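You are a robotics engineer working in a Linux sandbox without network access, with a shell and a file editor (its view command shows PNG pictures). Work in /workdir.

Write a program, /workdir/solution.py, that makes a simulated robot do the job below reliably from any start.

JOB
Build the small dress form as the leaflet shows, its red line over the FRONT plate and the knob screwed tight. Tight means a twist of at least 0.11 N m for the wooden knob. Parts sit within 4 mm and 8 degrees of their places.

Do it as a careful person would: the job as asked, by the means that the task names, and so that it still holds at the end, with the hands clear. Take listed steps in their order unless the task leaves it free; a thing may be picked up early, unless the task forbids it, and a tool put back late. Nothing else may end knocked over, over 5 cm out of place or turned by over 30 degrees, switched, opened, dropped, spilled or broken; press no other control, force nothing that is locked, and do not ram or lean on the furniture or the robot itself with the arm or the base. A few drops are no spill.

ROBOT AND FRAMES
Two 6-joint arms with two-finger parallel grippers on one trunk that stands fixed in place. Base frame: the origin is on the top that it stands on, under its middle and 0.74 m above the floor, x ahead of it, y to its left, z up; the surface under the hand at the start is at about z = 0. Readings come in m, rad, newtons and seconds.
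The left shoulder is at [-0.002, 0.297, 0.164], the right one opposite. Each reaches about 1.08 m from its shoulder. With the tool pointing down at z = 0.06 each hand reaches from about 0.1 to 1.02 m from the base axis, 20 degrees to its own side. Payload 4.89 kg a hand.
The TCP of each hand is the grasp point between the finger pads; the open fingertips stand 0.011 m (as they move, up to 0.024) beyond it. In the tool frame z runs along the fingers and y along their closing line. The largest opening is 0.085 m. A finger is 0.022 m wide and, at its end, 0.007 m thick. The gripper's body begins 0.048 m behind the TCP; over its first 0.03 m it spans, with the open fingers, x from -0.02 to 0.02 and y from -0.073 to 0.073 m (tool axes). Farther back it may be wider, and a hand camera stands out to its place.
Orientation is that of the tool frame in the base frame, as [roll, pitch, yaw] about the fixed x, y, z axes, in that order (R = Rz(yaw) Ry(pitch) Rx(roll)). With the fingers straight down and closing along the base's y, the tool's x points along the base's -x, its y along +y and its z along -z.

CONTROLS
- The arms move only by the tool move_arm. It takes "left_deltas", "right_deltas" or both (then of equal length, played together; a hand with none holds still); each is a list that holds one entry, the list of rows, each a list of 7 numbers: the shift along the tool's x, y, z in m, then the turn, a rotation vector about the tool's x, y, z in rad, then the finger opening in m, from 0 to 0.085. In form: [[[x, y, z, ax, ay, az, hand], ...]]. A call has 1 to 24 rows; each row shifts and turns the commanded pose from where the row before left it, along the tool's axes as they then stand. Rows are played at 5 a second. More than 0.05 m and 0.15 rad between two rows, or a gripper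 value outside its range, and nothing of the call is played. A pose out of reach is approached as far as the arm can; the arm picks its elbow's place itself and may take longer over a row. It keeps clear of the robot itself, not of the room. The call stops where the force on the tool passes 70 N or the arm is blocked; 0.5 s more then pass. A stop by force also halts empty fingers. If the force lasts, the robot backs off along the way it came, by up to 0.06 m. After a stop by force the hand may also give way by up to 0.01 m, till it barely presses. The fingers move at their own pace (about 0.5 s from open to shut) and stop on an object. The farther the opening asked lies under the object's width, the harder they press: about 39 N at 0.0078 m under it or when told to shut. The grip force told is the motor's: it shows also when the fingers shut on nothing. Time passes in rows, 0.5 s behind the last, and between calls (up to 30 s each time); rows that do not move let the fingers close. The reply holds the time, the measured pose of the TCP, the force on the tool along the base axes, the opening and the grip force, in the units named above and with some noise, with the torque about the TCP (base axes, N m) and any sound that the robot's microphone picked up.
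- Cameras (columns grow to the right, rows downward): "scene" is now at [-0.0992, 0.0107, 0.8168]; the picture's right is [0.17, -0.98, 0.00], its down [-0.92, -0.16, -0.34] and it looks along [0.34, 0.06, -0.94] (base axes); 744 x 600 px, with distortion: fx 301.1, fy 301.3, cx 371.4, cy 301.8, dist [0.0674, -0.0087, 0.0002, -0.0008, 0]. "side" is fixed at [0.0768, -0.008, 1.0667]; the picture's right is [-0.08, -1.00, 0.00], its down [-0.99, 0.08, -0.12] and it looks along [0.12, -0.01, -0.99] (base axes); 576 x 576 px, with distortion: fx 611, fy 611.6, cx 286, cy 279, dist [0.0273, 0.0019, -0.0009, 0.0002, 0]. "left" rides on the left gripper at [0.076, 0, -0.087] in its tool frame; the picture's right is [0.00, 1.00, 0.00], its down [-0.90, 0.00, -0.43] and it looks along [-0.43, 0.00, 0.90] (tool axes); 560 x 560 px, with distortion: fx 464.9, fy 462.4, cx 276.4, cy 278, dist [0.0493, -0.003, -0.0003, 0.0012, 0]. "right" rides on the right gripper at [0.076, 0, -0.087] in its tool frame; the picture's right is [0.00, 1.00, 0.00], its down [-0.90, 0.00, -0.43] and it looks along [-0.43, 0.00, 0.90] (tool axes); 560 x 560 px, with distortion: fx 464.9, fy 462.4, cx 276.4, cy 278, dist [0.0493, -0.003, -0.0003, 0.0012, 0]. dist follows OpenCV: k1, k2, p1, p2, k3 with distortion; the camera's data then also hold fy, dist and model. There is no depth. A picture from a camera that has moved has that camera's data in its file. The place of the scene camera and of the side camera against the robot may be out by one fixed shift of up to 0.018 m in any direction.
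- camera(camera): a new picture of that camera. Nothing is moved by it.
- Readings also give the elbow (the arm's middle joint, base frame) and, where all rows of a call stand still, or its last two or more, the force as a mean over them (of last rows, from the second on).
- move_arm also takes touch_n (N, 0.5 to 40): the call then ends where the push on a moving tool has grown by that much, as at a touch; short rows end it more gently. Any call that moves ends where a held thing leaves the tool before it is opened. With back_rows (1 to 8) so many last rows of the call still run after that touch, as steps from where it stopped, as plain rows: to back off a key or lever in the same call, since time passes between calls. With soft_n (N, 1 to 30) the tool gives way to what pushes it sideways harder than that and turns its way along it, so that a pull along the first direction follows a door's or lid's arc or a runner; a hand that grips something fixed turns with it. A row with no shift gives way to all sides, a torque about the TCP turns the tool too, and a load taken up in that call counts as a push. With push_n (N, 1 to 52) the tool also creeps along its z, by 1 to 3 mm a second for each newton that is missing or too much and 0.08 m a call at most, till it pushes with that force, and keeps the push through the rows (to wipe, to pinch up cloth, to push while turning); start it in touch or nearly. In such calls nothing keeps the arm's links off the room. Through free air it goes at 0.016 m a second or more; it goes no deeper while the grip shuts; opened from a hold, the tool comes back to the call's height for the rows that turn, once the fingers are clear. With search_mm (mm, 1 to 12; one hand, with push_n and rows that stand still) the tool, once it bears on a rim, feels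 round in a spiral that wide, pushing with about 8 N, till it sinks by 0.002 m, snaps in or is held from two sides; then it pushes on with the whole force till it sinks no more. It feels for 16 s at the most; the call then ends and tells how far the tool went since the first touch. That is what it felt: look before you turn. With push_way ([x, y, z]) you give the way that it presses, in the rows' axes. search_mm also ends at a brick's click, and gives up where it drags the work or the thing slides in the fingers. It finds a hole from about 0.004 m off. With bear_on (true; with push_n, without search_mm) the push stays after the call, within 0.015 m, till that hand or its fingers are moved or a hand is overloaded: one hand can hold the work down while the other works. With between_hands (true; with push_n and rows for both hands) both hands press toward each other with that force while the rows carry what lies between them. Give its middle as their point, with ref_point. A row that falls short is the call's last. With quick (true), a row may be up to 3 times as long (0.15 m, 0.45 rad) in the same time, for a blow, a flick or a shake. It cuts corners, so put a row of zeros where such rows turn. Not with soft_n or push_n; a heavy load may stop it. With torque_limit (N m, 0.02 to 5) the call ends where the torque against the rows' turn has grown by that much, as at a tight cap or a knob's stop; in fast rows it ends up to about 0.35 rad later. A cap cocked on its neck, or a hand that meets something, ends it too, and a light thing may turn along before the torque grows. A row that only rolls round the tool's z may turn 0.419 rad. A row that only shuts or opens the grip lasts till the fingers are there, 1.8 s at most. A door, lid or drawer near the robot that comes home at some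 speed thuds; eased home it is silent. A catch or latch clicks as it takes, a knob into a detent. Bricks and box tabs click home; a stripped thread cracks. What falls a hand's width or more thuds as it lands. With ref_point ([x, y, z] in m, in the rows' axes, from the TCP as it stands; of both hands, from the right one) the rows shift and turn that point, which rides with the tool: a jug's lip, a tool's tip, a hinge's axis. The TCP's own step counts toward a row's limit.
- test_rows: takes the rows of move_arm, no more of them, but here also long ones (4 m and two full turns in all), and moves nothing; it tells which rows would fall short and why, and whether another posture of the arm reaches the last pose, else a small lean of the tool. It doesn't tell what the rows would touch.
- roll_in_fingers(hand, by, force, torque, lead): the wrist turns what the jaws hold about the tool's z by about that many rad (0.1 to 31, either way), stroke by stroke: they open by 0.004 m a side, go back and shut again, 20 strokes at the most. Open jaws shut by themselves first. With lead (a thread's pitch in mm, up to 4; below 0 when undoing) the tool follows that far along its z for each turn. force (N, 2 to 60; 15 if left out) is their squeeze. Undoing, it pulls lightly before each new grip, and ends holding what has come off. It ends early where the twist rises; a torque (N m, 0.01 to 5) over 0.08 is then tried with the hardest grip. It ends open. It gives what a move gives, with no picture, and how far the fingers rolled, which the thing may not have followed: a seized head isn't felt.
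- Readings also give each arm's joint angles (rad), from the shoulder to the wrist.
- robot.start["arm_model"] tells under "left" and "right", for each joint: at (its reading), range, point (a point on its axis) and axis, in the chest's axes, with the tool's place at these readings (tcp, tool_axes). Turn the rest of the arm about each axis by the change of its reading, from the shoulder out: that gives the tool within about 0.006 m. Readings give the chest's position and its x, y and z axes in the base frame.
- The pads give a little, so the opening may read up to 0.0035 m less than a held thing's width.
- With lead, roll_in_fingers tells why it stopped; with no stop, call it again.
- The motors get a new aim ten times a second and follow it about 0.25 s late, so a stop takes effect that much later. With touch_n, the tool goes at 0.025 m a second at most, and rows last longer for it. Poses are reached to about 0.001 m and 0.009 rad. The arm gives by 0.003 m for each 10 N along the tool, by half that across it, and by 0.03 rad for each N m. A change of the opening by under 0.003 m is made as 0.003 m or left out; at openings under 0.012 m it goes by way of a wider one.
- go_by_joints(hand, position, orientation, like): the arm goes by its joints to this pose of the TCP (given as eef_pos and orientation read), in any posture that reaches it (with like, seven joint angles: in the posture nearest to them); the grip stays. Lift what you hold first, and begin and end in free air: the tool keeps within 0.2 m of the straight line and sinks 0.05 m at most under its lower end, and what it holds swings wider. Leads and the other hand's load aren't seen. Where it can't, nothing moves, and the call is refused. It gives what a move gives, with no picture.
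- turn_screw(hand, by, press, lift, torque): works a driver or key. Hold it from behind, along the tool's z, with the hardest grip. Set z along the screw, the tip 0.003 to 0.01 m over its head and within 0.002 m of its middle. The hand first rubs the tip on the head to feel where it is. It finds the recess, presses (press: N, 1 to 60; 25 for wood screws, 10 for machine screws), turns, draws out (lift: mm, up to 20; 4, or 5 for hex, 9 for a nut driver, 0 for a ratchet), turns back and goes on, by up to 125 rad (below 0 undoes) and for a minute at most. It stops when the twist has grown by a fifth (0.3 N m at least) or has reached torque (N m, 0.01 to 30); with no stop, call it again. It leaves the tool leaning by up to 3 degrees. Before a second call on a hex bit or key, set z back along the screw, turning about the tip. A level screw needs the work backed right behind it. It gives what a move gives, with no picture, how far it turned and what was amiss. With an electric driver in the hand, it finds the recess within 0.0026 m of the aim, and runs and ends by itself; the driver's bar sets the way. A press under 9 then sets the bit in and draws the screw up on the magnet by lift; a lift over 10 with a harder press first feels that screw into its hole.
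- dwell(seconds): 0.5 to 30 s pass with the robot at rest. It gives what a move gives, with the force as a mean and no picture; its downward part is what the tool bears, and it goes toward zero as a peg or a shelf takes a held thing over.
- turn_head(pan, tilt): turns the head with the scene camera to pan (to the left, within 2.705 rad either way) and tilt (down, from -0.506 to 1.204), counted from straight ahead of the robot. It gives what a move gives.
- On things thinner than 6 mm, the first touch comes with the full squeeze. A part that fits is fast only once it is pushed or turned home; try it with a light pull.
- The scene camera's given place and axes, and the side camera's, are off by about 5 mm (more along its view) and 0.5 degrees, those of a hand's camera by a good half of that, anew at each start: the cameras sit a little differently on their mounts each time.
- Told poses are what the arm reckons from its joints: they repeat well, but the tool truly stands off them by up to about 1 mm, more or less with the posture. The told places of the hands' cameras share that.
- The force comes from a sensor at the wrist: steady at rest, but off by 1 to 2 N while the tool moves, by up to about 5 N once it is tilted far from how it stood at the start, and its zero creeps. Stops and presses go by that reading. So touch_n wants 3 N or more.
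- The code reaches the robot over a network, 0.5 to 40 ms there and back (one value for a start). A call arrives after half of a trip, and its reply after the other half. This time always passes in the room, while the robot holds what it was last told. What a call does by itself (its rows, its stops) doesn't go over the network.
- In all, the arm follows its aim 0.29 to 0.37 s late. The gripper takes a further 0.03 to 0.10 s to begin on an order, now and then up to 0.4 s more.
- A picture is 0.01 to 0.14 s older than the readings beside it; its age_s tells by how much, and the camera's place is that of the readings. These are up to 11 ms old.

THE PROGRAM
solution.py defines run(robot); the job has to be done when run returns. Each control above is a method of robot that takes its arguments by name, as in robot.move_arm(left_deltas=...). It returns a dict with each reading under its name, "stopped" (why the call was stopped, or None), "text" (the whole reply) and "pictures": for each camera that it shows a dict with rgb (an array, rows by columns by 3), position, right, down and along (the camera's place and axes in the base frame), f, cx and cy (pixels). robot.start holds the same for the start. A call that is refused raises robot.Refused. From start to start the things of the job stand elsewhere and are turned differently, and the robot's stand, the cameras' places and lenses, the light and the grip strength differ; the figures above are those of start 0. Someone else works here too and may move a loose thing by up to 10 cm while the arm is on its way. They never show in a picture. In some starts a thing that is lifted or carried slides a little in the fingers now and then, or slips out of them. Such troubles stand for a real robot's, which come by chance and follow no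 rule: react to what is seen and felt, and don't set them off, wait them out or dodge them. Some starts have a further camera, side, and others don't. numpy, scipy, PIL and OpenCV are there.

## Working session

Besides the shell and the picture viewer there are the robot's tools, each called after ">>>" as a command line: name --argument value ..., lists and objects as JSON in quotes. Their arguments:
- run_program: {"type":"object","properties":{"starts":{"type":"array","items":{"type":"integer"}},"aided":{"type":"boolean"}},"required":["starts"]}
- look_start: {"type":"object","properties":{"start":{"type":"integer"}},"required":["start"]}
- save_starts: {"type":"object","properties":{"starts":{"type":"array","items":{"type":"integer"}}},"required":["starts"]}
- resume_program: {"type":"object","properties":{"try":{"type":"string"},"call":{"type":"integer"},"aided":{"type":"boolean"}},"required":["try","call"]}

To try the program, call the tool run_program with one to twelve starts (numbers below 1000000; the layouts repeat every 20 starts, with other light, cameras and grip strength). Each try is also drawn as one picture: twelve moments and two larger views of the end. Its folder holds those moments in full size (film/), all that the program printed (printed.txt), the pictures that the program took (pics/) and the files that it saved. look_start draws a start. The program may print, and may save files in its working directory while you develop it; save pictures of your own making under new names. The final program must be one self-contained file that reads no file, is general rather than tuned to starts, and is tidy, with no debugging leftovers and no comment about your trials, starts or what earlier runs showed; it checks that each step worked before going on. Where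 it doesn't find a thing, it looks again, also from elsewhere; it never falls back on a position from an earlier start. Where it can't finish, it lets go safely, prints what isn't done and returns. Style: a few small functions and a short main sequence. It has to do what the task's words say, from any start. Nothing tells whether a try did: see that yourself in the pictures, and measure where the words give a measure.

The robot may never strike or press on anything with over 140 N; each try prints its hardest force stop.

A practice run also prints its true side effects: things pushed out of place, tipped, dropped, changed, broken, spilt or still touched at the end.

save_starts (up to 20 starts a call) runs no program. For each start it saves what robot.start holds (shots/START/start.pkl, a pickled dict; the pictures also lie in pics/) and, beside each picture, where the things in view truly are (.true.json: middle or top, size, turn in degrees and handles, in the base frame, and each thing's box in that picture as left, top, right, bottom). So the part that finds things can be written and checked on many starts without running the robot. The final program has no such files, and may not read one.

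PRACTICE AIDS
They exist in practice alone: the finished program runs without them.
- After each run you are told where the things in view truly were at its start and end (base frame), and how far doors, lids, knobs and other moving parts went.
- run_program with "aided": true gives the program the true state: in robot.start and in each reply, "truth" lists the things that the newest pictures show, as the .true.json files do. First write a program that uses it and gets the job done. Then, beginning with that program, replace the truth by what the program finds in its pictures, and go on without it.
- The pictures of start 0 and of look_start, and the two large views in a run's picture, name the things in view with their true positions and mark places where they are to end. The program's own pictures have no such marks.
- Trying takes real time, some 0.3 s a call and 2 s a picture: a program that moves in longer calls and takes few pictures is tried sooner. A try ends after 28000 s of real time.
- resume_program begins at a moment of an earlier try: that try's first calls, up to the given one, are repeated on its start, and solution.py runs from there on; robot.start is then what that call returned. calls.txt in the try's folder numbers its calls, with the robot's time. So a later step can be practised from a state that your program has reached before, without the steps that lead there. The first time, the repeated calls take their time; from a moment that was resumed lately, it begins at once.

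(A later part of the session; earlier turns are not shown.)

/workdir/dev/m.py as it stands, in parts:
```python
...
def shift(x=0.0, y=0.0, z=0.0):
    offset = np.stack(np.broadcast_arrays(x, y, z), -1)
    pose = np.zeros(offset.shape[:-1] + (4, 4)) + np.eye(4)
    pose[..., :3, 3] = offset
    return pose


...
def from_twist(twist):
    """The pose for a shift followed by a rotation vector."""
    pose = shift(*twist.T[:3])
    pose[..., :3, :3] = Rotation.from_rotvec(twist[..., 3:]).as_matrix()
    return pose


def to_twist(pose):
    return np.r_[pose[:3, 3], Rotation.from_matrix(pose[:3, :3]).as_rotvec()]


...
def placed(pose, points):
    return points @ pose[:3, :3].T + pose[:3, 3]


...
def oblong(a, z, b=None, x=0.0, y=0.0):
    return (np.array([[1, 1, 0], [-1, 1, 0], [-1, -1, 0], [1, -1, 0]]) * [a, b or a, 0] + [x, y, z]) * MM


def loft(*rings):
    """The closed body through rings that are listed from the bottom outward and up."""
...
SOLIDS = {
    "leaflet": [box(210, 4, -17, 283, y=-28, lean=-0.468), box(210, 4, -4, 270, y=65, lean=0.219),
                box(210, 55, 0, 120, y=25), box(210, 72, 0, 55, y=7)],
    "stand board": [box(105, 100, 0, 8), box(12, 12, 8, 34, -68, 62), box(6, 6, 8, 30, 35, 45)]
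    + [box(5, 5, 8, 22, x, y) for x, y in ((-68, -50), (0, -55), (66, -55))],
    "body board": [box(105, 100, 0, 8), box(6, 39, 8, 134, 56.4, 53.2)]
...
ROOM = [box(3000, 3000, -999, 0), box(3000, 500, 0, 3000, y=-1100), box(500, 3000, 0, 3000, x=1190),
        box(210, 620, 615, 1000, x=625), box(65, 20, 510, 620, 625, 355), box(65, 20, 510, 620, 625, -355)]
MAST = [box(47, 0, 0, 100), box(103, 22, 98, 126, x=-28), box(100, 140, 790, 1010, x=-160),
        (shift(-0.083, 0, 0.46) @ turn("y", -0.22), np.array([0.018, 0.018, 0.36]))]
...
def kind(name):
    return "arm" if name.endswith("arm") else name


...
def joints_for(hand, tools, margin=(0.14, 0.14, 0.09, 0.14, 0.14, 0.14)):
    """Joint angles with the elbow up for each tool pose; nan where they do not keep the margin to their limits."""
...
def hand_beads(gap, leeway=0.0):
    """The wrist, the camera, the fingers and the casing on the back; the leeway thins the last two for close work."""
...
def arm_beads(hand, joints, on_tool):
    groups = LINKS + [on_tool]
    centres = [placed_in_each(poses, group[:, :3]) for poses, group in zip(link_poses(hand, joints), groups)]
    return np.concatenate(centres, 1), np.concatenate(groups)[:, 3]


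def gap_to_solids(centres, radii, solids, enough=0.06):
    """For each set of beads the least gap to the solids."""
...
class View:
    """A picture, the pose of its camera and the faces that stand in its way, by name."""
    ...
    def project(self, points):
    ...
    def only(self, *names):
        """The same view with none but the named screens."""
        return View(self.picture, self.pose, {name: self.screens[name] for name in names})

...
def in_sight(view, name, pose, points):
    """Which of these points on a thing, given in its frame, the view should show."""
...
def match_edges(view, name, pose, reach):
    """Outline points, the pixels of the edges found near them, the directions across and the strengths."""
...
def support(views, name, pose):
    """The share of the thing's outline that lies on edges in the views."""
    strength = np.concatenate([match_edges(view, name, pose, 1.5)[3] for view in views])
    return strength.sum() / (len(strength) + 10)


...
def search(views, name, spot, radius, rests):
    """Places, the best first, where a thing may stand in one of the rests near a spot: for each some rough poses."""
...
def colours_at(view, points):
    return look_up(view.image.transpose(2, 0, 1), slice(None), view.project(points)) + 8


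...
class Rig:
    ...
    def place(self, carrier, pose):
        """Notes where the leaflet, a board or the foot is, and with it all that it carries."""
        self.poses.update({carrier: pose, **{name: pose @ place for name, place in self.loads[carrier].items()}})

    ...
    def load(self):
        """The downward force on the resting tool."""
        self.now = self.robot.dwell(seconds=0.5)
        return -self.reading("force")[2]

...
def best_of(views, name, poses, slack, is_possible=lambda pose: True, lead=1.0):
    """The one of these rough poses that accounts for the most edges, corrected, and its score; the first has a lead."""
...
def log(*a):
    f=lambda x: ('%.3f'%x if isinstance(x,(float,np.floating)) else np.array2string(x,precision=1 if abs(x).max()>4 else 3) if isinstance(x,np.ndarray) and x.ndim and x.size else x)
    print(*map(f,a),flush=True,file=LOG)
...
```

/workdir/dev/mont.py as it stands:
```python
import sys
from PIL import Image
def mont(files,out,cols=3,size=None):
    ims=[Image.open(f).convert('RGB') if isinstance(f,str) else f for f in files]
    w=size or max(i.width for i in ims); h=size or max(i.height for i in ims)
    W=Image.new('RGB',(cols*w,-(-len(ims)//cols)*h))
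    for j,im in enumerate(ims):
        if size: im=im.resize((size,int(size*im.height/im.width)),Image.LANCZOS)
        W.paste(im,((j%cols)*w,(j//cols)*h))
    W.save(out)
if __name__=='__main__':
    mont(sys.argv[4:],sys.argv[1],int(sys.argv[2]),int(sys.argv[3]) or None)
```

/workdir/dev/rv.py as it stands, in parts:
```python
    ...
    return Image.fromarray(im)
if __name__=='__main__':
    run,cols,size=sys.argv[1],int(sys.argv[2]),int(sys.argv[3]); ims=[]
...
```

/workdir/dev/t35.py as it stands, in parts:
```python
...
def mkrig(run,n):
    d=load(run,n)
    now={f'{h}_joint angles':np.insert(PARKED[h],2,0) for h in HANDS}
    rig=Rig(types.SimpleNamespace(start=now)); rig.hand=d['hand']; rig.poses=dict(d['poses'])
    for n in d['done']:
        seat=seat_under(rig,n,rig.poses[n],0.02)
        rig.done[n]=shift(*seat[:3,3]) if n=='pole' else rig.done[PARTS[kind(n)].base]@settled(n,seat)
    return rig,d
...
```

View /workdir/pics/a.png

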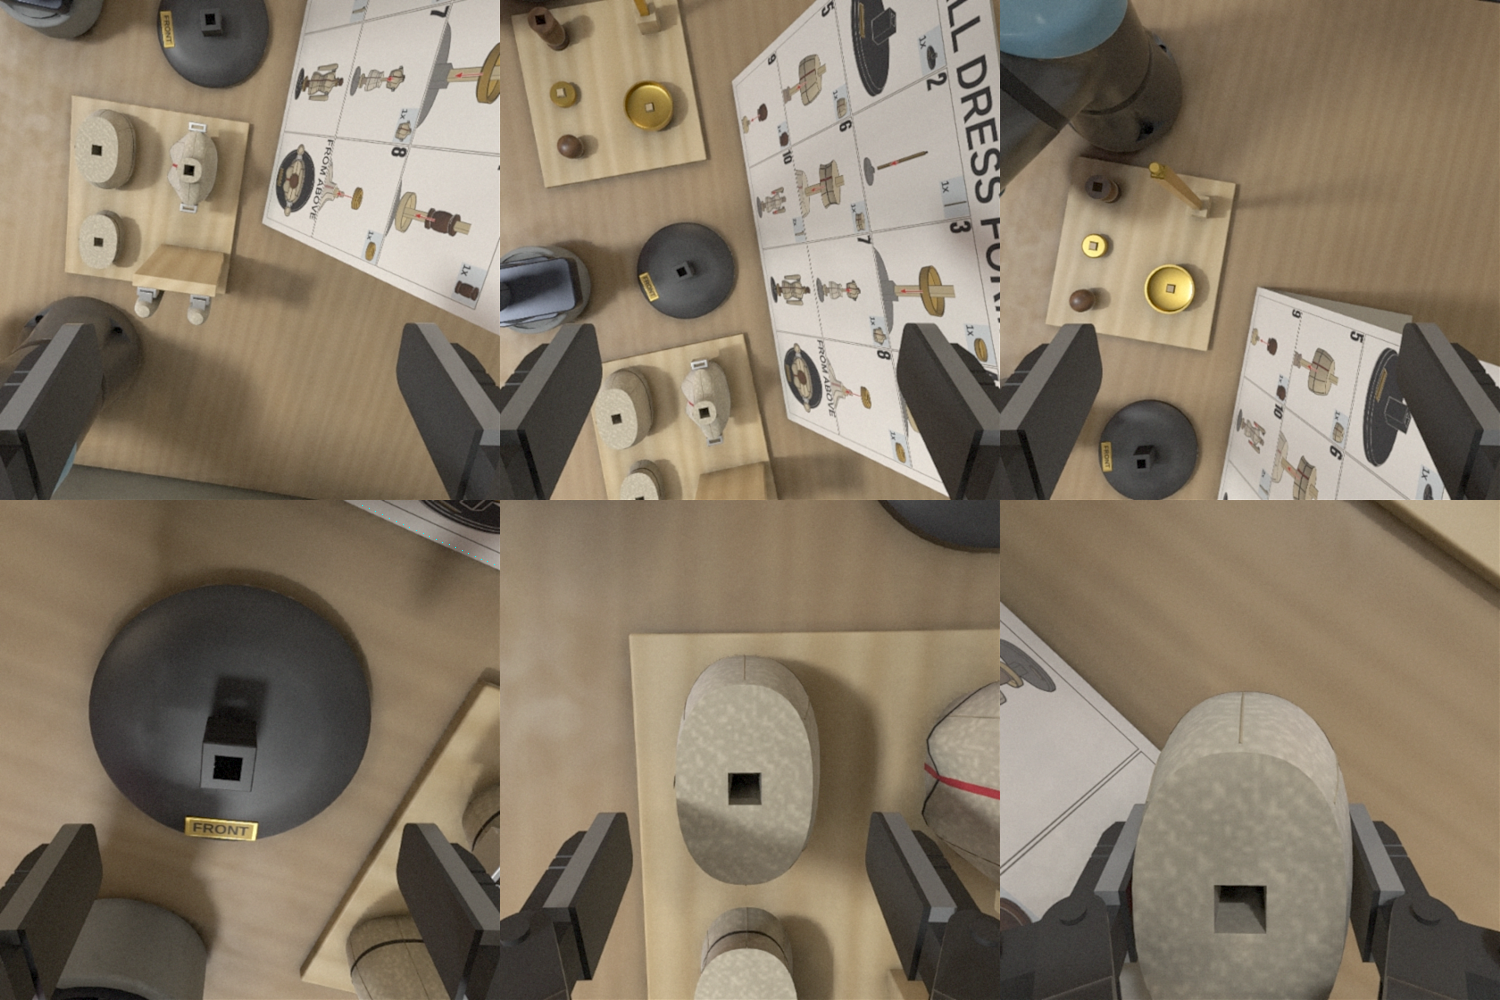

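```bash
cd /workdir/dev; cat src/?_*.py aid.py > m.py; cat > t52.py <<'E'
from rv import *
import re,collections
runs=[f.split('/')[2] for f in sorted(glob.glob('../runs/0[23]*/v001.pkl')) if open(f.replace('v001.pkl','log.txt')).read().count('seek leaflet')]
L=collections.defaultdict(list)
for r in runs:
    for l in open(f'../runs/{r}/log.txt'):
        if l.startswith('seek leaflet'):
            t=np.array(l.split('[')[1].split(']')[0].split(),float)/1000
            if t[1]>-.15: L[int(r.split('start')[1])%20].append(t)
TRUE={k:from_twist(np.median(v,0)) for k,v in L.items()}
def views_of(r,n=3):
    key=r.replace('_start','.'); return [load(key,i)['view'].only('fingers','mast') for i in range(1,n+1)]
def truth(r): return TRUE[int(r.split('start')[1])%20]
if __name__=='__main__':
  u,w=np.meshgrid(np.linspace(-.2,.2,30),np.linspace(.05,.95,12))
  face=np.c_[u.ravel(),-.0965+w.ravel()*.133,w.ravel()*.265]
  for r in runs:
    V=views_of(r); out=[]
    for T in (truth(r),truth(r)@shift(x=.42)):
        c=np.concatenate([colours_at(v,placed(T,face[in_sight(v,'leaflet',T,face+[0,-.001,.001])])) for v in V],1)
        out.append((np.percentile(c[2]/c[0],[10,50,90]).round(2),np.percentile(c[1],[10,50,90]).round()))
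    print(r,*out[0],*out[1])
E
python t52.py
```

```text
024_start100 [0.79 0.94 0.96] [ 88. 175. 199.] [0.63 0.65 0.68] [ 63.  97. 115.]
024_start103 [0.75 0.88 0.91] [ 78. 179. 201.] [0.58 0.61 0.63] [ 65. 110. 124.]
024_start104 [0.76 0.88 0.9 ] [ 92. 175. 199.] [0.57 0.6  0.63] [ 74.  98. 116.]
024_start105 [0.76 0.87 0.88] [109. 180. 210.] [0.55 0.59 0.61] [ 62. 107. 123.]
024_start107 [0.81 0.92 0.94] [ 71. 144. 162.] [0.57 0.61 0.64] [48. 84. 96.]
024_start109 [0.72 0.82 0.84] [ 92. 171. 211.] [0.51 0.56 0.59] [ 68.  96. 113.]
024_start110 [0.79 0.86 0.88] [101. 170. 189.] [0.56 0.58 0.6 ] [ 78.  94. 105.]
024_start111 [0.85 0.97 0.98] [103. 196. 226.] [0.64 0.66 0.68] [ 83. 111. 128.]
024_start112 [0.99 1.09 1.12] [ 67. 148. 198.] [0.7  0.75 0.78] [ 78.  98. 110.]
024_start114 [0.75 0.87 0.89] [ 92. 175. 200.] [0.56 0.6  0.62] [ 61. 105. 121.]
024_start116 [0.87 0.99 1.01] [120. 222. 247.] [0.66 0.7  0.73] [ 81. 107. 135.]
025_start121 [0.71 0.83 0.85] [108. 187. 205.] [0.53 0.56 0.59] [ 73. 103. 119.]
025_start122 [0.84 0.95 0.96] [101. 176. 193.] [0.62 0.64 0.67] [ 73.  90. 102.]
025_start128 [0.67 0.79 0.82] [ 90. 160. 198.] [0.53 0.57 0.61] [ 77.  92. 108.]
025_start131 [0.79 0.92 0.93] [ 93. 177. 195.] [0.6  0.62 0.64] [ 79. 102. 113.]
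025_start133 [0.85 0.94 0.96] [ 87. 158. 181.] [0.61 0.65 0.79] [ 55.  85. 124.]
025_start135 [0.68 0.8  0.82] [ 85. 180. 200.] [0.5  0.53 0.57] [ 63.  88. 111.]
025_start137 [0.74 0.87 0.88] [ 90. 172. 189.] [0.55 0.59 0.61] [ 57.  91. 103.]
025_start138 [0.75 0.88 0.9 ] [ 78. 169. 183.] [0.56 0.61 0.65] [ 46.  76. 101.]
025_start139 [0.75 0.9  0.94] [ 98. 181. 205.] [0.6  0.64 0.69] [ 74. 100. 118.]
025_start140 [0.7  0.83 0.85] [ 78. 162. 181.] [0.53 0.57 0.6 ] [ 62.  90. 105.]
025_start143 [0.77 0.9  0.92] [ 95. 199. 233.] [0.58 0.62 0.65] [ 70. 111. 128.]
028_start160 [0.81 0.95 0.96] [ 80. 164. 185.] [0.63 0.66 0.69] [ 52.  81. 104.]
028_start164 [0.8  0.93 0.95] [ 97. 184. 202.] [0.6  0.63 0.66] [ 83. 108. 119.]
028_start165 [0.8  0.9  0.92] [101. 179. 202.] [0.58 0.62 0.65] [ 68.  94. 110.]
028_start167 [0.81 0.93 0.94] [ 95. 193. 207.] [0.6  0.63 0.65] [ 65. 108. 121.]
028_start169 [0.78 0.89 0.91] [ 95. 179. 222.] [0.57 0.6  0.64] [ 70.  89. 113.]
028_start170 [0.81 0.94 0.96] [ 70. 154. 173.] [0.62 0.65 0.66] [66. 85. 92.]
028_start172 [0.75 0.84 0.89] [133. 233. 258.] [0.53 0.55 0.58] [ 82. 103. 135.]
028_start174 [0.78 0.89 0.91] [106. 170. 195.] [0.59 0.62 0.65] [ 67.  96. 114.]
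028_start176 [0.76 0.88 0.9 ] [ 95. 176. 195.] [0.55 0.6  0.63] [ 52.  92. 114.]
028_start180 [0.83 0.98 0.99] [ 89. 166. 181.] [0.62 0.67 0.7 ] [ 64.  90. 106.]
028_start183 [0.76 0.89 0.91] [ 78. 161. 200.] [0.58 0.62 0.64] [ 60.  95. 115.]
028_start187 [0.87 0.97 0.99] [ 93. 157. 194.] [0.61 0.66 0.69] [ 61.  89. 108.]
030_start201 [0.8  0.9  0.92] [100. 185. 200.] [0.59 0.61 0.63] [ 78.  98. 110.]
030_start202 [0.85 0.99 1.  ] [ 99. 191. 214.] [0.65 0.67 0.69] [ 87. 110. 121.]
030_start208 [0.71 0.84 0.86] [ 98. 183. 212.] [0.55 0.57 0.6 ] [ 75.  98. 121.]
030_start211 [0.88 0.97 0.98] [128. 209. 239.] [0.65 0.66 0.68] [ 97. 123. 136.]
030_start213 [0.66 0.78 0.79] [118. 191. 212.] [0.49 0.52 0.55] [ 81. 100. 123.]
030_start215 [0.78 0.9  0.91] [ 97. 188. 207.] [0.57 0.6  0.62] [ 80. 106. 116.]
030_start217 [0.87 0.94 0.95] [104. 176. 195.] [0.61 0.63 0.65] [ 53.  95. 112.]
030_start218 [0.67 0.78 0.8 ] [108. 193. 211.] [0.48 0.53 0.56] [ 55. 100. 125.]
030_start219 [0.73 0.84 0.87] [ 96. 168. 195.] [0.53 0.57 0.6 ] [ 67.  83. 106.]
030_start224 [0.69 0.81 0.83] [ 83. 157. 173.] [0.53 0.55 0.57] [69. 83. 94.]
030_start225 [0.76 0.9  0.92] [ 87. 156. 173.] [0.57 0.61 0.64] [47. 76. 90.]
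030_start229 [0.75 0.86 0.88] [100. 184. 203.] [0.56 0.59 0.61] [ 59.  91. 111.]
032_start230 [0.78 0.9  0.92] [ 89. 157. 178.] [0.58 0.61 0.63] [ 71.  89. 100.]
032_start231 [0.85 0.96 0.98] [ 84. 162. 174.] [0.63 0.66 0.69] [ 70.  91. 100.]
032_start232 [0.87 0.97 0.98] [115. 211. 228.] [0.63 0.65 0.67] [ 73. 104. 127.]
032_start233 [0.82 0.94 0.96] [ 84. 157. 177.] [0.58 0.62 0.65] [ 67.  81. 104.]
032_start234 [0.76 0.9  0.93] [ 84. 151. 167.] [0.59 0.62 0.66] [61. 76. 89.]
032_start235 [0.73 0.82 0.83] [ 98. 173. 194.] [0.53 0.55 0.57] [ 73.  96. 107.]
032_start236 [0.82 0.93 0.95] [116. 184. 224.] [0.59 0.63 0.68] [ 57.  94. 126.]
032_start237 [0.78 0.88 0.89] [ 98. 172. 194.] [0.55 0.59 0.61] [ 62.  92. 107.]
032_start238 [0.78 0.89 0.91] [ 83. 178. 206.] [0.56 0.61 0.66] [ 51.  90. 116.]
032_start239 [0.75 0.89 0.91] [104. 192. 238.] [0.59 0.62 0.65] [ 80. 112. 137.]
032_start242 [0.75 0.88 0.9 ] [ 97. 189. 210.] [0.57 0.59 0.62] [ 84. 106. 119.]
032_start248 [0.77 0.87 0.9 ] [ 89. 168. 196.] [0.54 0.61 0.65] [ 60.  84. 104.]
039_start250 [0.86 0.97 1.  ] [ 77. 171. 205.] [0.64 0.66 0.69] [ 88. 104. 115.]
039_start251 [0.8  0.91 0.93] [ 89. 167. 186.] [0.59 0.61 0.64] [ 72.  92. 103.]
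039_start252 [0.93 1.03 1.05] [ 89. 174. 190.] [0.68 0.71 0.73] [64. 74. 99.]
039_start253 [0.85 0.97 0.99] [120. 210. 234.] [0.61 0.65 0.69] [ 91. 112. 142.]
039_start254 [0.77 0.87 0.9 ] [111. 168. 203.] [0.55 0.59 0.65] [ 71.  89. 105.]
039_start255 [0.82 0.9  0.92] [ 85. 149. 170.] [0.58 0.61 0.62] [65. 85. 96.]
039_start256 [0.78 0.91 0.93] [109. 197. 214.] [0.59 0.63 0.67] [ 54.  97. 125.]
039_start257 [0.84 0.9  0.92] [106. 181. 206.] [0.57 0.61 0.63] [ 67. 101. 120.]
039_start258 [0.67 0.8  0.83] [ 76. 158. 170.] [0.49 0.56 0.6 ] [50. 74. 94.]
039_start259 [0.81 0.93 0.97] [106. 185. 208.] [0.61 0.65 0.69] [ 79.  97. 121.]
039_start260 [0.69 0.84 0.86] [ 95. 182. 210.] [0.54 0.57 0.59] [ 76. 113. 129.]
039_start261 [0.84 0.96 1.  ] [113. 225. 262.] [0.62 0.64 0.66] [102. 131. 151.]
```

```bash
cd /workdir/dev; cat > t53.py <<'E'
from t52 import *
import time
from multiprocessing import Pool
cv2.setNumThreads(1)
def prep(v,mode):
    rgb=v.picture['rgb']
    if mode=='med': rgb=cv2.medianBlur(rgb,9)
    if mode=='hue':
        f=cv2.medianBlur(rgb,7).astype(np.float32)+8
        rgb=np.repeat(100*f[...,2:]/f[...,:1],3,2)
    return View({**v.picture,'rgb':rgb},v.pose,v.screens)
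def job(r):
    out=r; T=truth(r)
    for mode in sys.argv[1].split(','):
        V=[prep(v,mode) for v in views_of(r)]; found=[]
        for spot in REGIONS:
            places=search(V,'leaflet',spot,0.15,[np.eye(4)])
            poses=[pose for place,count in zip(places,(4,1)) for pose in place[:count]]
            found.append(best_of(V,'leaflet',poses,3*UPRIGHT))
        err=[norm(to_twist(inv(T)@p)*[1,1,1,.2,.2,.2]) for p,s in found]
        good=max([(s,e) for (p,s),e in zip(found,err) if e<.03],default=(0,0)); bad=max([s for (p,s),e in zip(found,err) if e>=.03],default=0)
        out+=f'  {mode} good {good[0]:.2f} err {good[1]*1000:4.1f} bad {bad:.2f}'
    return out
sel=[r for r in runs if int(r.split('start')[1]) in (121,135,137,138,172,215,217,232,237,248,252,257,258,261,112,107)] if len(sys.argv)<3 else runs
with Pool(2) as p:
    for o in p.imap(job,sel): print(o,flush=True)
E
time OMP_NUM_THREADS=1 OPENBLAS_NUM_THREADS=1 python t53.py raw,med,hue
```

```text
024_start107  raw good 0.76 err  8.1 bad 0.56  med good 0.73 err  8.4 bad 0.23  hue good 0.64 err  8.5 bad 0.34
024_start112  raw good 0.77 err  3.5 bad 0.58  med good 0.69 err  5.7 bad 0.26  hue good 0.65 err  5.8 bad 0.36
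025_start121  raw good 0.66 err  3.7 bad 0.43  med good 0.62 err  1.9 bad 0.26  hue good 0.53 err  1.5 bad 0.38
025_start135  raw good 0.63 err  4.9 bad 0.53  med good 0.46 err  5.0 bad 0.31  hue good 0.46 err  5.0 bad 0.43
025_start137  raw good 0.74 err  2.3 bad 0.62  med good 0.74 err  2.1 bad 0.27  hue good 0.66 err  1.7 bad 0.33
025_start138  raw good 0.00 err  0.0 bad 0.59  med good 0.75 err  4.1 bad 0.33  hue good 0.76 err  4.5 bad 0.27
028_start172  raw good 0.51 err 12.9 bad 0.46  med good 0.71 err  4.7 bad 0.41  hue good 0.65 err  4.4 bad 0.39
030_start215  raw good 0.75 err  7.6 bad 0.65  med good 0.63 err  7.6 bad 0.39  hue good 0.57 err  7.6 bad 0.27
030_start217  raw good 0.57 err  4.7 bad 0.65  med good 0.71 err  4.9 bad 0.29  hue good 0.62 err  4.4 bad 0.31
032_start232  raw good 0.53 err 12.5 bad 0.42  med good 0.63 err  5.4 bad 0.29  hue good 0.61 err  4.0 bad 0.43
032_start237  raw good 0.69 err  2.3 bad 0.57  med good 0.69 err  2.4 bad 0.26  hue good 0.60 err  3.1 bad 0.29
032_start248  raw good 0.00 err  0.0 bad 0.68  med good 0.67 err  6.4 bad 0.38  hue good 0.68 err  6.8 bad 0.34
039_start252  raw good 0.69 err  7.6 bad 0.47  med good 0.73 err  7.9 bad 0.31  hue good 0.67 err  7.7 bad 0.43
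039_start257  raw good 0.62 err 18.5 bad 0.66  med good 0.70 err  4.8 bad 0.29  hue good 0.62 err  4.5 bad 0.27
039_start258  raw good 0.00 err  0.0 bad 0.62  med good 0.75 err  2.0 bad 0.30  hue good 0.76 err  1.8 bad 0.35
039_start261  raw good 0.69 err  4.8 bad 0.54  med good 0.71 err  5.4 bad 0.24  hue good 0.65 err  5.9 bad 0.32
real	2m57.229s
user	5m23.040s
sys	0m12.122s
```

```bash
cd /workdir/dev; cat > t54.py <<'E'
from t52 import *
ims=[]
for r in ('025_start135','039_start257'):
    V=[View({**v.picture,'rgb':cv2.medianBlur(v.picture['rgb'],9)},v.pose,v.screens) for v in views_of(r)]
    T,s=best_of(V,'leaflet',[truth(r)],3*UPRIGHT); print(s,[round(support([v],'leaflet',T),2) for v in V])
    for v in V:
        im=v.picture['rgb'].copy(); p,px,ac,st=match_edges(v,'leaflet',T,1.5)
        for u,k in zip(v.project(placed(T,p)),st): cv2.circle(im,tuple(map(int,np.round(u))),1,(0,255,0) if k>.5 else (255,0,0),-1)
        ims.append(Image.fromarray(im))
mont(ims,'../pics/a.png',3)
E
python t54.py
```

```text
0.46649492 [np.float32(0.83), np.float32(0.42), np.float32(0.3)]
0.7001753 [np.float32(0.67), np.float32(0.61), np.float32(0.84)]
```

View /workdir/pics/a.png

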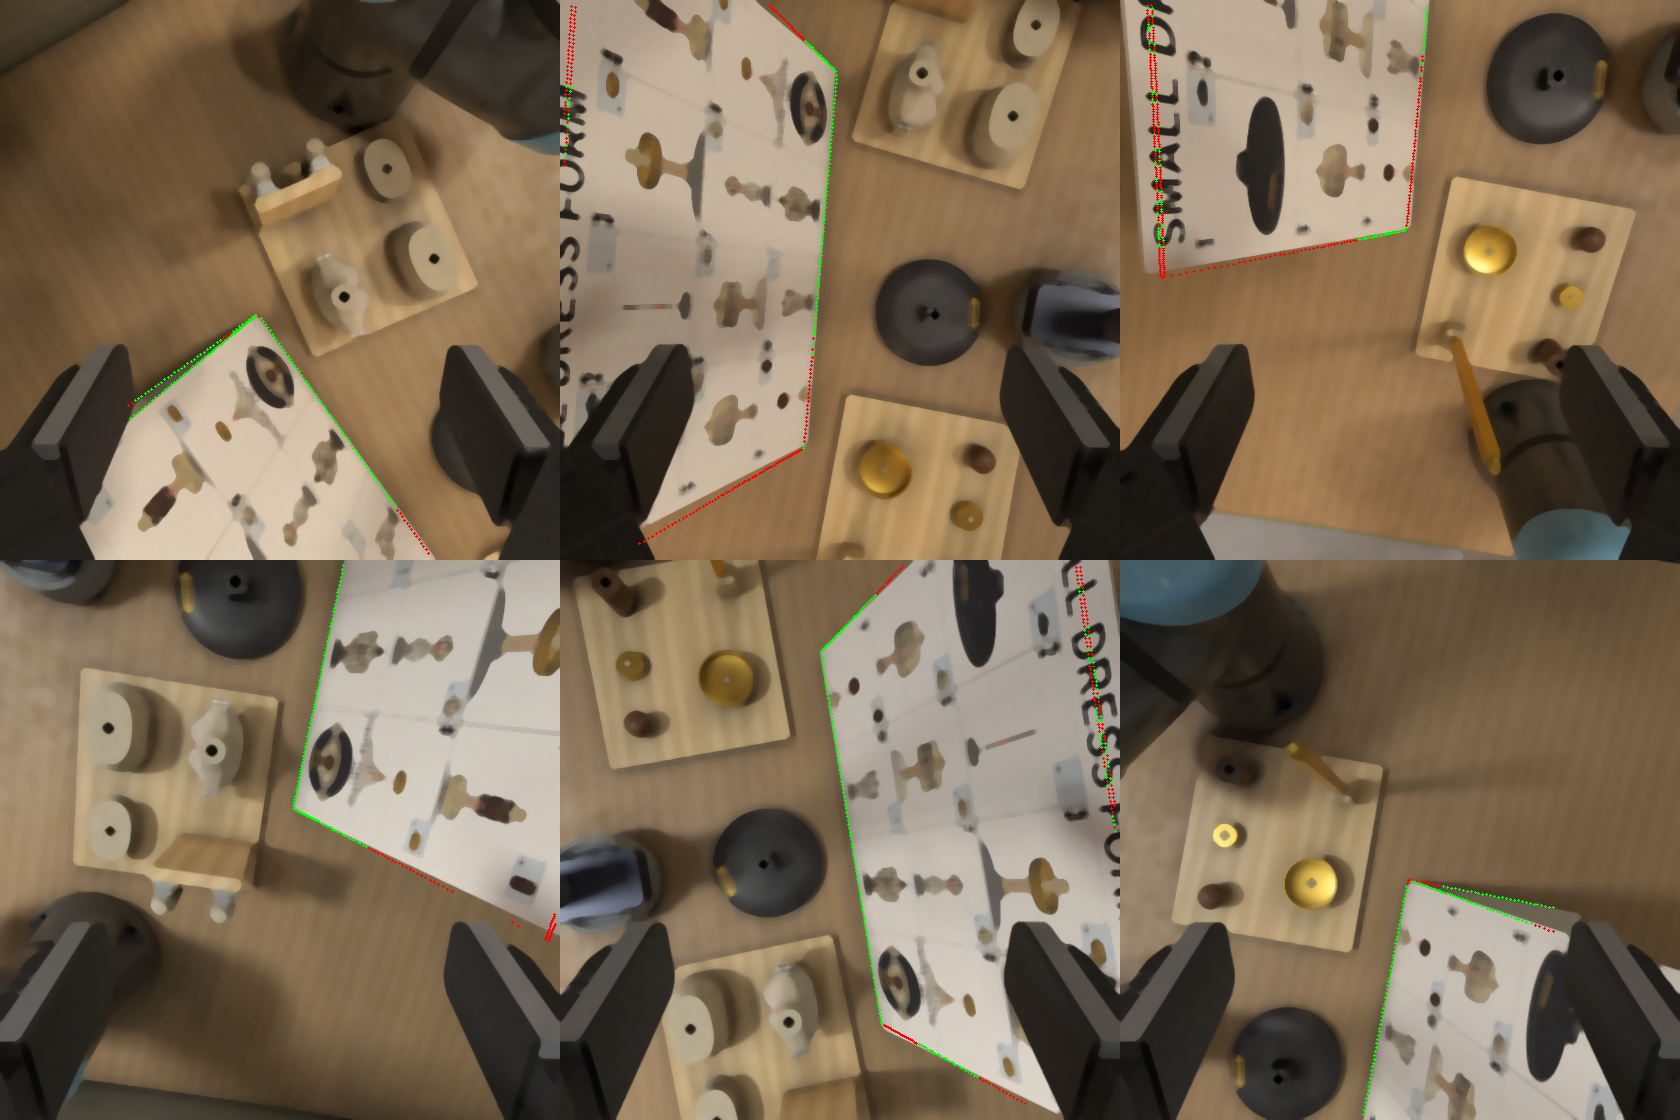

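```bash
cd /workdir/dev; python - <<'E'
import json,glob
seen=set()
for f in sorted(glob.glob('../shots/*/pics/*scene.true.json'))[:20]:
    d=json.load(open(f)); d=d['things'] if isinstance(d,dict) else d
    for t in d:
        if 'leaflet' in t['name']: print(f.split('/')[2],{k:v for k,v in t.items() if k not in('name','box')})
E
cat > t55.py <<'E'
from t52 import *
import itertools
from multiprocessing import Pool
cv2.setNumThreads(1)
sel=[r for r in runs if int(r.split('start')[1]) in (121,135,137,138,172,215,217,232,237,248,252,257,258,261,112,107)]
VV={r:[View({**v.picture,'rgb':cv2.medianBlur(v.picture['rgb'],9)},v.pose,v.screens) for v in views_of(r)] for r in sel}
def job(p):
    a,b,h,y=p
    S=loft(oblong(a,0,b),oblong(a,h,1,y=y))
    return p,np.array([best_of(VV[r],S,[truth(r)],3*UPRIGHT)[1] for r in sel])
with Pool(2) as P:
    for p,s in P.imap(job,eval(sys.argv[1])): print(p,s.mean().round(3),s.min().round(2),flush=True)
E
OMP_NUM_THREADS=1 OPENBLAS_NUM_THREADS=1 python t55.py "itertools.product([210],[96.5],[240,250,258,265],[37.5,45,50,55,60,65])"
```

```text
0 {'centre': [0.394, 0.0, 0.133], 'size': [0.42, 0.193, 0.265], 'yaw': -91.0, 'tilt': 0, 'foot_top_z': [0.0, 0.265]}
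1 {'centre': [0.374, -0.011, 0.133], 'size': [0.42, 0.193, 0.265], 'yaw': -83.0, 'tilt': 0, 'foot_top_z': [0.0, 0.265]}
10 {'centre': [0.403, -0.035, 0.133], 'size': [0.42, 0.193, 0.265], 'yaw': -79.0, 'tilt': 0, 'foot_top_z': [0.0, 0.265]}
11 {'centre': [0.39, -0.013, 0.133], 'size': [0.42, 0.193, 0.265], 'yaw': -86.0, 'tilt': 0, 'foot_top_z': [0.0, 0.265]}
12 {'centre': [0.375, -0.037, 0.133], 'size': [0.42, 0.193, 0.265], 'yaw': -82.0, 'tilt': 0, 'foot_top_z': [0.0, 0.265]}
13 {'centre': [0.417, 0.046, 0.133], 'size': [0.42, 0.193, 0.265], 'yaw': -77.0, 'tilt': 0, 'foot_top_z': [0.0, 0.265]}
14 {'centre': [0.412, 0.006, 0.133], 'size': [0.42, 0.193, 0.265], 'yaw': -97.0, 'tilt': 0, 'foot_top_z': [0.0, 0.265]}
15 {'centre': [0.368, -0.006, 0.133], 'size': [0.42, 0.193, 0.265], 'yaw': -84.0, 'tilt': 0, 'foot_top_z': [0.0, 0.265]}
16 {'centre': [0.386, -0.008, 0.133], 'size': [0.42, 0.193, 0.265], 'yaw': -99.0, 'tilt': 0, 'foot_top_z': [0.0, 0.265]}
17 {'centre': [0.359, -0.003, 0.133], 'size': [0.42, 0.193, 0.265], 'yaw': -91.0, 'tilt': 0, 'foot_top_z': [0.0, 0.265]}
18 {'centre': [0.388, -0.02, 0.133], 'size': [0.42, 0.193, 0.265], 'yaw': -104.0, 'tilt': 0, 'foot_top_z': [0.0, 0.265]}
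19 {'centre': [0.454, 0.028, 0.133], 'size': [0.42, 0.193, 0.265], 'yaw': -98.0, 'tilt': 0, 'foot_top_z': [0.0, 0.265]}
2 {'centre': [0.388, 0.001, 0.133], 'size': [0.42, 0.193, 0.265], 'yaw': -84.0, 'tilt': 0, 'foot_top_z': [0.0, 0.265]}
20 {'centre': [0.394, 0.0, 0.133], 'size': [0.42, 0.193, 0.265], 'yaw': -91.0, 'tilt': 0, 'foot_top_z': [0.0, 0.265]}
21 {'centre': [0.374, -0.011, 0.133], 'size': [0.42, 0.193, 0.265], 'yaw': -83.0, 'tilt': 0, 'foot_top_z': [0.0, 0.265]}
22 {'centre': [0.388, 0.001, 0.133], 'size': [0.42, 0.193, 0.265], 'yaw': -84.0, 'tilt': 0, 'foot_top_z': [0.0, 0.265]}
23 {'centre': [0.409, 0.013, 0.133], 'size': [0.42, 0.193, 0.265], 'yaw': -101.0, 'tilt': 0, 'foot_top_z': [0.0, 0.265]}
24 {'centre': [0.401, 0.037, 0.133], 'size': [0.42, 0.193, 0.265], 'yaw': -85.0, 'tilt': 0, 'foot_top_z': [0.0, 0.265]}
25 {'centre': [0.396, -0.018, 0.133], 'size': [0.42, 0.193, 0.265], 'yaw': -95.0, 'tilt': 0, 'foot_top_z': [0.0, 0.265]}
27 {'centre': [0.365, 0.01, 0.133], 'size': [0.42, 0.193, 0.265], 'yaw': -92.0, 'tilt': 0, 'foot_top_z': [0.0, 0.265]}
(210, 96.5, 240, 37.5) 0.587 0.4
(210, 96.5, 240, 45) 0.685 0.59
(210, 96.5, 240, 50) 0.664 0.59
(210, 96.5, 240, 55) 0.67 0.54
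(210, 96.5, 240, 60) 0.667 0.54
(210, 96.5, 240, 65) 0.658 0.56
(210, 96.5, 250, 37.5) 0.685 0.55
(210, 96.5, 250, 45) 0.721 0.59
(210, 96.5, 250, 50) 0.701 0.61
(210, 96.5, 250, 55) 0.701 0.6
(210, 96.5, 250, 60) 0.709 0.6
(210, 96.5, 250, 65) 0.722 0.59
(210, 96.5, 258, 37.5) 0.715 0.55
(210, 96.5, 258, 45) 0.744 0.55
(210, 96.5, 258, 50) 0.751 0.59
(210, 96.5, 258, 55) 0.731 0.62
(210, 96.5, 258, 60) 0.762 0.63
(210, 96.5, 258, 65) 0.753 0.64
(210, 96.5, 265, 37.5) 0.687 0.47
(210, 96.5, 265, 45) 0.761 0.61
(210, 96.5, 265, 50) 0.793 0.62
(210, 96.5, 265, 55) 0.799 0.69
(210, 96.5, 265, 60) 0.775 0.65
(210, 96.5, 265, 65) 0.767 0.66
```

```bash
cd /workdir/dev; OMP_NUM_THREADS=1 OPENBLAS_NUM_THREADS=1 python t55.py "itertools.product([210],[96.5],[263,265,267],[50,52,54,56])"; sed -i "s/T,s=best_of(V,'leaflet'/SHAPES['leaflet']=loft(oblong(210,0,96.5),oblong(210,265,1,y=53)); T,s=best_of(V,'leaflet'/" t54.py; python t54.py
```

```text
(210, 96.5, 263, 50) 0.78 0.63
(210, 96.5, 263, 52) 0.785 0.64
(210, 96.5, 263, 54) 0.787 0.66
(210, 96.5, 263, 56) 0.781 0.68
(210, 96.5, 265, 50) 0.793 0.62
(210, 96.5, 265, 52) 0.801 0.64
(210, 96.5, 265, 54) 0.8 0.67
(210, 96.5, 265, 56) 0.8 0.62
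(210, 96.5, 267, 50) 0.796 0.62
(210, 96.5, 267, 52) 0.818 0.64
(210, 96.5, 267, 54) 0.818 0.67
(210, 96.5, 267, 56) 0.809 0.69
0.73536927 [np.float32(0.77), np.float32(0.66), np.float32(0.72)]
0.823632 [np.float32(0.93), np.float32(0.65), np.float32(0.88)]
```

View /workdir/pics/a.png

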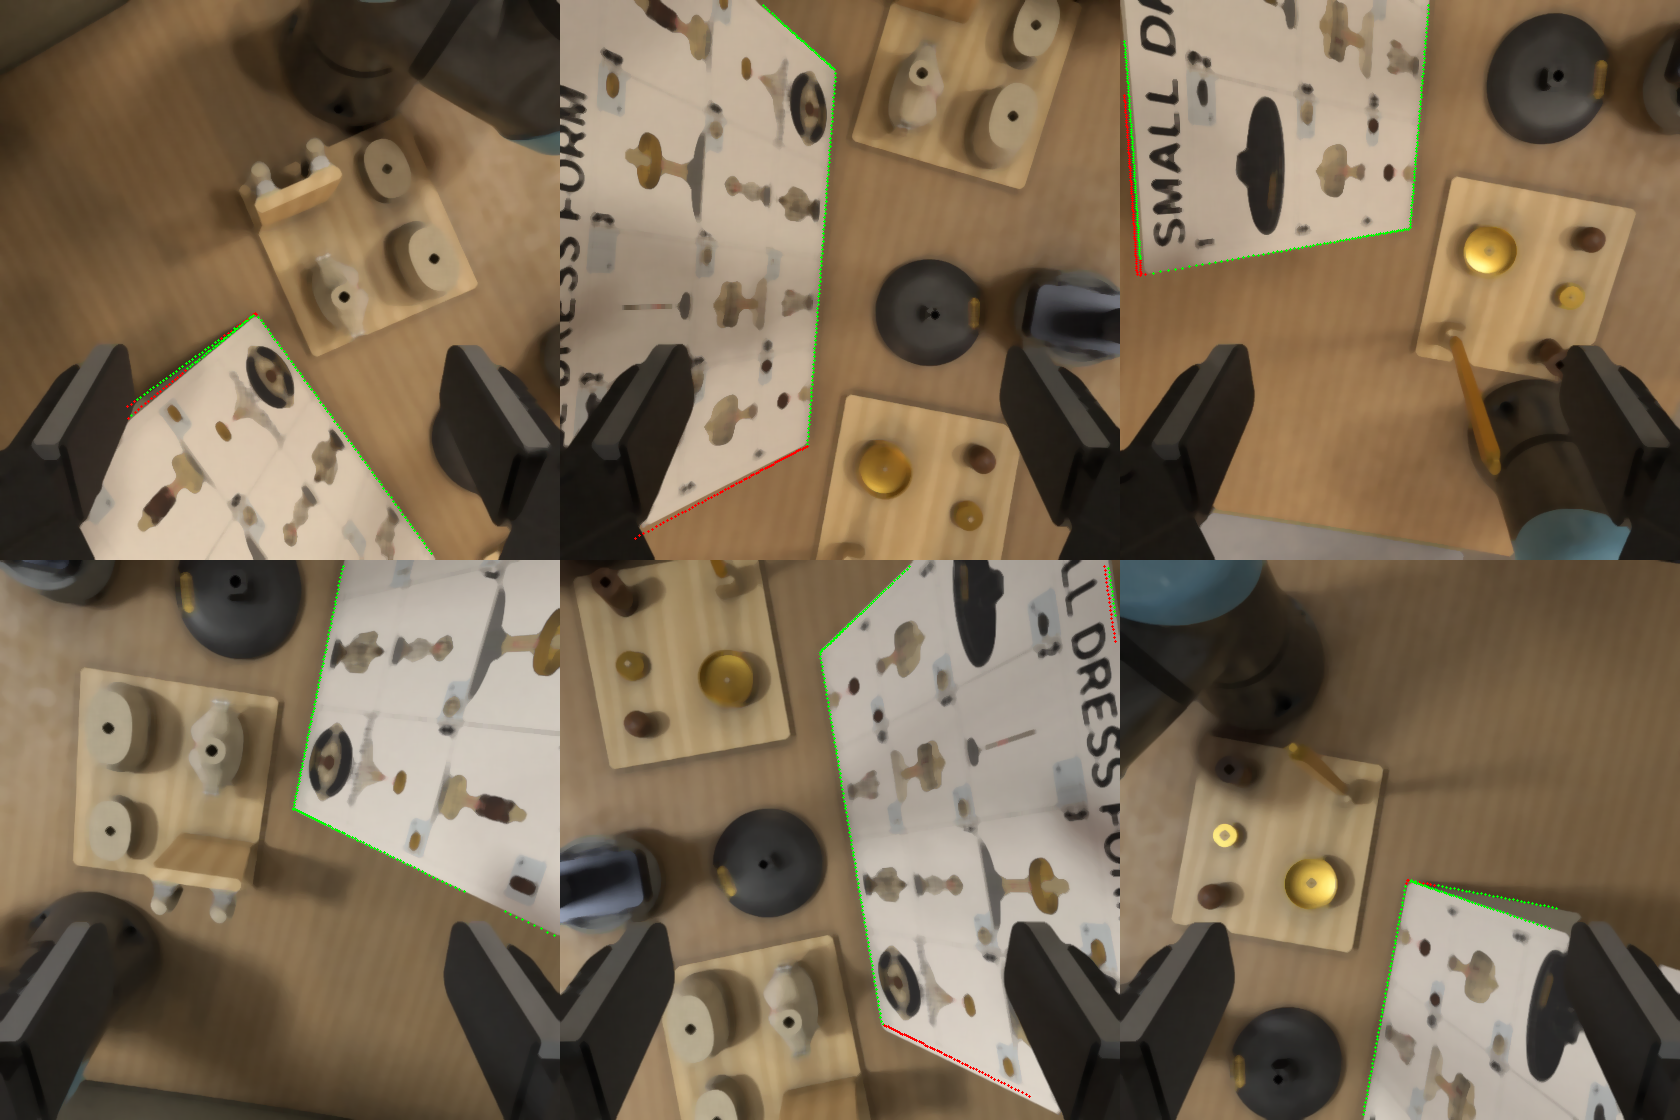

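>>> resume_program --try "039_start258" --call 490

```text
start 258: the program ran to its end; ended at 1373 s after 3 calls; force stops 0; side effects: none; picture: runs/041_start258/film.png
truly, at the start (base frame, m): iron foot middle [0.147, -0.003, 0.019], turned -72.0 degrees; square pole middle [0.182, 0.293, 0.131], turned -92.0 degrees; pin dish middle [0.161, 0.19, 0.021], turned -92.0 degrees; wooden column middle [0.07, 0.297, 0.029], turned -92.0 degrees; hip piece middle [0.094, -0.16, 0.033], turned -92.0 degrees; waist piece middle [0.088, -0.264, 0.022], turned -93.0 degrees; bust piece middle [0.189, -0.169, 0.046], turned -93.0 degrees; neck plate middle [0.062, 0.229, 0.013], turned -92.0 degrees; arm middle [0.166, -0.292, 0.083], turned -93.0 degrees; arm middle [0.216, -0.294, 0.083], turned -93.0 degrees; wooden knob middle [0.06, 0.163, 0.022], turned -92.0 degrees; dress form leaflet middle [0.388, -0.02, 0.133], turned -104.0 degrees; body parts board middle [0.142, -0.215, 0.067], turned -93.0 degrees
truly, at the end (base frame, m): iron foot middle [0.147, -0.003, 0.019], turned -72.0 degrees; square pole middle [0.147, -0.002, 0.135], turned -72.0 degrees; pin dish middle [0.147, -0.003, 0.044], turned -162.0 degrees; wooden column middle [0.147, -0.002, 0.063], turned 18.0 degrees; hip piece middle [0.149, -0.002, 0.109], turned -72.0 degrees; waist piece middle [0.147, -0.002, 0.148], turned -72.0 degrees; bust piece middle [0.144, -0.003, 0.2], turned -72.0 degrees; neck plate middle [0.147, -0.001, 0.243], turned 18.0 degrees; arm middle [0.375, 0.284, 0.01], turned -145.0 degrees; arm middle [0.164, -0.053, 0.159], turned -72.0 degrees; wooden knob middle [0.147, -0.001, 0.262], turned 168.0 degrees; stand parts board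 middle [0.118, 0.227, 0.017], turned -92.0 degrees; dress form leaflet middle [0.388, -0.02, 0.133], turned -104.0 degrees
time: 1372.6
left_eef_pos: [-0.0507, 0.2758, 0.6582]
left_orientation: [-3.14, 0.0, 1.743]
left_force: [0.2, -0.4, 0.3]
left_mean force: [0.13, -0.42, 0.07]
left_moment: [0.07, 0.01, 0.02]
left_finger_gap: 0.0853
left_grasp_force: 0.1
left_joint angles: [1.395, -0.398, 0.0, 0.894, 0.497, 1.569, -0.003]
left_elbow: [0.0239, 0.5809, 0.5559]
right_eef_pos: [0.3706, 0.2836, 0.0861]
right_orientation: [3.136, 0.044, 2.442]
right_force: [0.6, 1.4, 0.4]
right_mean force: [0.76, 1.31, 0.34]
right_moment: [-0.18, 0.08, -0.04]
right_finger_gap: 0.0444
right_grasp_force: 0.1
right_joint angles: [0.995, 0.764, 0.0, 1.178, 1.943, 1.614, 1.695]
right_elbow: [0.2149, -0.1691, 0.4709]
right joints allow a turn about the tool's z of: [1.222, -4.712]
chest position: [-0.0001, 0.0002, 0.164]
chest axes: [[1.0, 0.0, 0.0], [0.0, 1.0, 0.0], [0.0, 0.0, 1.0]]
head pan, tilt: [0.12, 1.122]
hardest press of base, trunk or arm so far: 78 N
stops so far: 1
```

```bash
cd /workdir/dev; cat > t56.py <<'E'
from t35 import *
rig,d=mkrig('39.258',125); T=d['tool']; print(T)
for lab,t in [('snap',T),('down',shift(z=-.045)@T)]+[(f'back{b}',shift(z=-.045)@T@shift(z=-b)) for b in (.01,.02,.03,.04,.05)]:
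    q=joints_for('right',t,0.0); c,r=arm_beads('right',q,hand_beads(.04))
    per={k:gap_to_solids(c[:,5:],r[5:],[(P@pl,s) for pl,s in SOLIDS[kind(k)]]).min() for k,P in rig.poses.items()}
    for i,s in enumerate(MAST): per[f'mast{i}']=gap_to_solids(c[:,5:],r[5:],[s]).min()
    for i,s in enumerate(ROOM): per[f'room{i}']=gap_to_solids(c[:,5:],r[5:],[s]).min()
    print(lab,q[0],{k:round(v*1000,1) for k,v in per.items() if v<.04})
E
python t56.py; grep -n -B12 -A3 "blocked" ../runs/030_start219/log.txt | cut -c1-160; grep -l "hardest press" ../runs/*/printed.txt ../runs/*/calls.txt 2>/dev/null | head
```

```text
[[-0.582  0.813  0.016  0.354]
 [ 0.772  0.558 -0.305  0.323]
 [-0.257 -0.165 -0.952  0.076]
 [ 0.     0.     0.     1.   ]]
snap [1.074 1.055 0.62  1.407 1.731 2.043] {'knob': np.float64(39.4)}
down [1.074 1.081 0.685 1.498 1.731 2.043] {'leaflet': np.float64(38.0), 'knob': np.float64(28.7), 'room0': np.float64(3.4)}
back0.01 [1.076 1.085 0.652 1.469 1.731 2.045] {'knob': np.float64(27.0), 'room0': np.float64(12.9)}
back0.02 [1.078 1.09  0.616 1.439 1.73  2.047] {'knob': np.float64(24.7), 'room0': np.float64(22.5)}
back0.03 [1.08  1.097 0.578 1.407 1.73  2.049] {'knob': np.float64(21.8), 'room0': np.float64(32.0)}
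back0.04 [1.082 1.106 0.536 1.374 1.729 2.05 ] {'pole': np.float64(37.0), 'knob': np.float64(18.1)}
back0.05 [1.084 1.118 0.489 1.338 1.729 2.052] {'pole': np.float64(32.3), 'knob': np.float64(13.5)}
136-in hand column [-0.   0.9  0.2  8.4 16.8  1.6] 0.830
137-snap 37 278.600
138-peep [108  85  36  67 100 132 152 144 116  31   0   0  91 149 183 128 124] [1 1 1 1 1 1 1 1 1 1 1 1 1 1 1 1 1]
139-travel left [1.292 0.134 1.404 1.106 2.02  2.362] [0.024 0.034] 2
140-snap 38 282.700
141-in hand column [ -0.2   0.1  -0.1  -0.5 -13.2   0.9] 0.843
142-base pole [ -0.3   0.5   0.   23.9 -16.3   0.6] 0.878
143-travel left [1.257 0.061 1.559 1.205 2.069 2.346] [0.034 0.032] 2
144-snap 39 286.600
145-in hand column [-0.132  0.069 -0.042 -0.054  0.293 -0.044] 0.834
146-base pole [ -0.5   0.5  -0.3  24.5 -17.6   2.5] 0.915
147-try (0, 0) 0.000 False 198.965 [0.4 0.6 0. ]
148:stopped: stopped in row 5 (left hand): the arm was blocked (forearm on something outside); the commanded pose is now the measured one
149-seat 6.005 [-0.2  2.  -1.4]
150-travel left [1.166 0.294 1.781 1.631 1.844 2.625] [0.022 0.023] 2
151-snap 40 314.700
../runs/041_start258/printed.txt
```

```bash
cd /workdir/dev; cat > t56.py <<'E'
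from t35 import *
def show(rig,hand,lab,t):
    q=joints_for(hand,t,0.0); c,r=arm_beads(hand,q,hand_beads(.03)); print(lab,q[0])
    for nm,sl in (('upper',slice(5,23)),('fore',slice(23,38)),('wrist',slice(38,43))):
        per={k:gap_to_solids(c[:,sl],r[sl],[(P@pl,s) for pl,s in SOLIDS[kind(k)]]).min() for k,P in rig.poses.items()}
        for i,s in enumerate(MAST): per[f'mast{i}']=gap_to_solids(c[:,sl],r[sl],[s]).min()
        for i,s in enumerate(ROOM): per[f'room{i}']=gap_to_solids(c[:,sl],r[sl],[s]).min()
        print('   ',nm,{k:round(float(v*1000),1) for k,v in per.items() if v<.06}, c[0,sl][-1])
rig,d=mkrig('30.219',39); T=d['tool']; print(T, rig.poses['leaflet'][:3,3])
for z in (0,.1,.2,.223): show(rig,'left',z,shift(z=-z)@T)
E
python t56.py; grep -n -A6 "snap 39 " ../runs/030_start219/log.txt | cut -c1-100;  grep -n -E "^(28[0-9]|29[0-9]|30[0-9]|31[0-5])\.[0-9] s" <(cut -d' ' -f2- ../runs/030_start219/calls.txt)
```

```text
[[-0.443 -0.828  0.344  0.173]
 [-0.67   0.56   0.488  0.012]
 [-0.596 -0.014 -0.803  0.311]
 [ 0.     0.     0.     1.   ]] [ 0.455  0.033 -0.   ]
0 [1.256 0.067 1.611 1.259 2.069 2.345]
    upper {} [0.056 0.389 0.588]
    fore {} [ 0.097 -0.008  0.546]
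    wrist {} [ 0.082 -0.08   0.518]
0.1 [1.256 0.123 1.812 1.516 2.069 2.345]
    upper {} [0.064 0.366 0.586]
    fore {} [ 0.097 -0.008  0.446]
    wrist {} [ 0.082 -0.08   0.418]
0.2 [1.256 0.241 1.959 1.781 2.069 2.345]
    upper {} [0.079 0.32  0.577]
    fore {'pole': 44.2} [ 0.097 -0.008  0.346]
    wrist {'mast3': 51.5} [ 0.082 -0.08   0.318]
0.223 [1.256 0.277 1.985 1.842 2.069 2.345]
    upper {} [0.084 0.306 0.573]
    fore {'pole': 21.2} [ 0.097 -0.008  0.323]
    wrist {'mast3': 46.4} [ 0.082 -0.08   0.295]
144:snap 39 286.600
145-in hand column [-0.132  0.069 -0.042 -0.054  0.293 -0.044] 0.834
146-base pole [ -0.5   0.5  -0.3  24.5 -17.6   2.5] 0.915
147-try (0, 0) 0.000 False 198.965 [0.4 0.6 0. ]
148-stopped: stopped in row 5 (left hand): the arm was blocked (forearm on something outside); the c
149-seat 6.005 [-0.2  2.  -1.4]
150-travel left [1.166 0.294 1.781 1.631 1.844 2.625] [0.022 0.023] 2
122:282.7 s move_arm
123:282.7 s camera
124:284.9 s move_arm
125:286.6 s move_arm
126:286.6 s camera
127:289.1 s move_arm
128:294.2 s move_arm
129:299.6 s move_arm
130:305.0 s move_arm
131:305.9 s move_arm
132:307.4 s move_arm
133:308.6 s move_arm
134:311.4 s move_arm
135:313.3 s move_arm
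136:314.7 s move_arm
137:314.7 s camera
```

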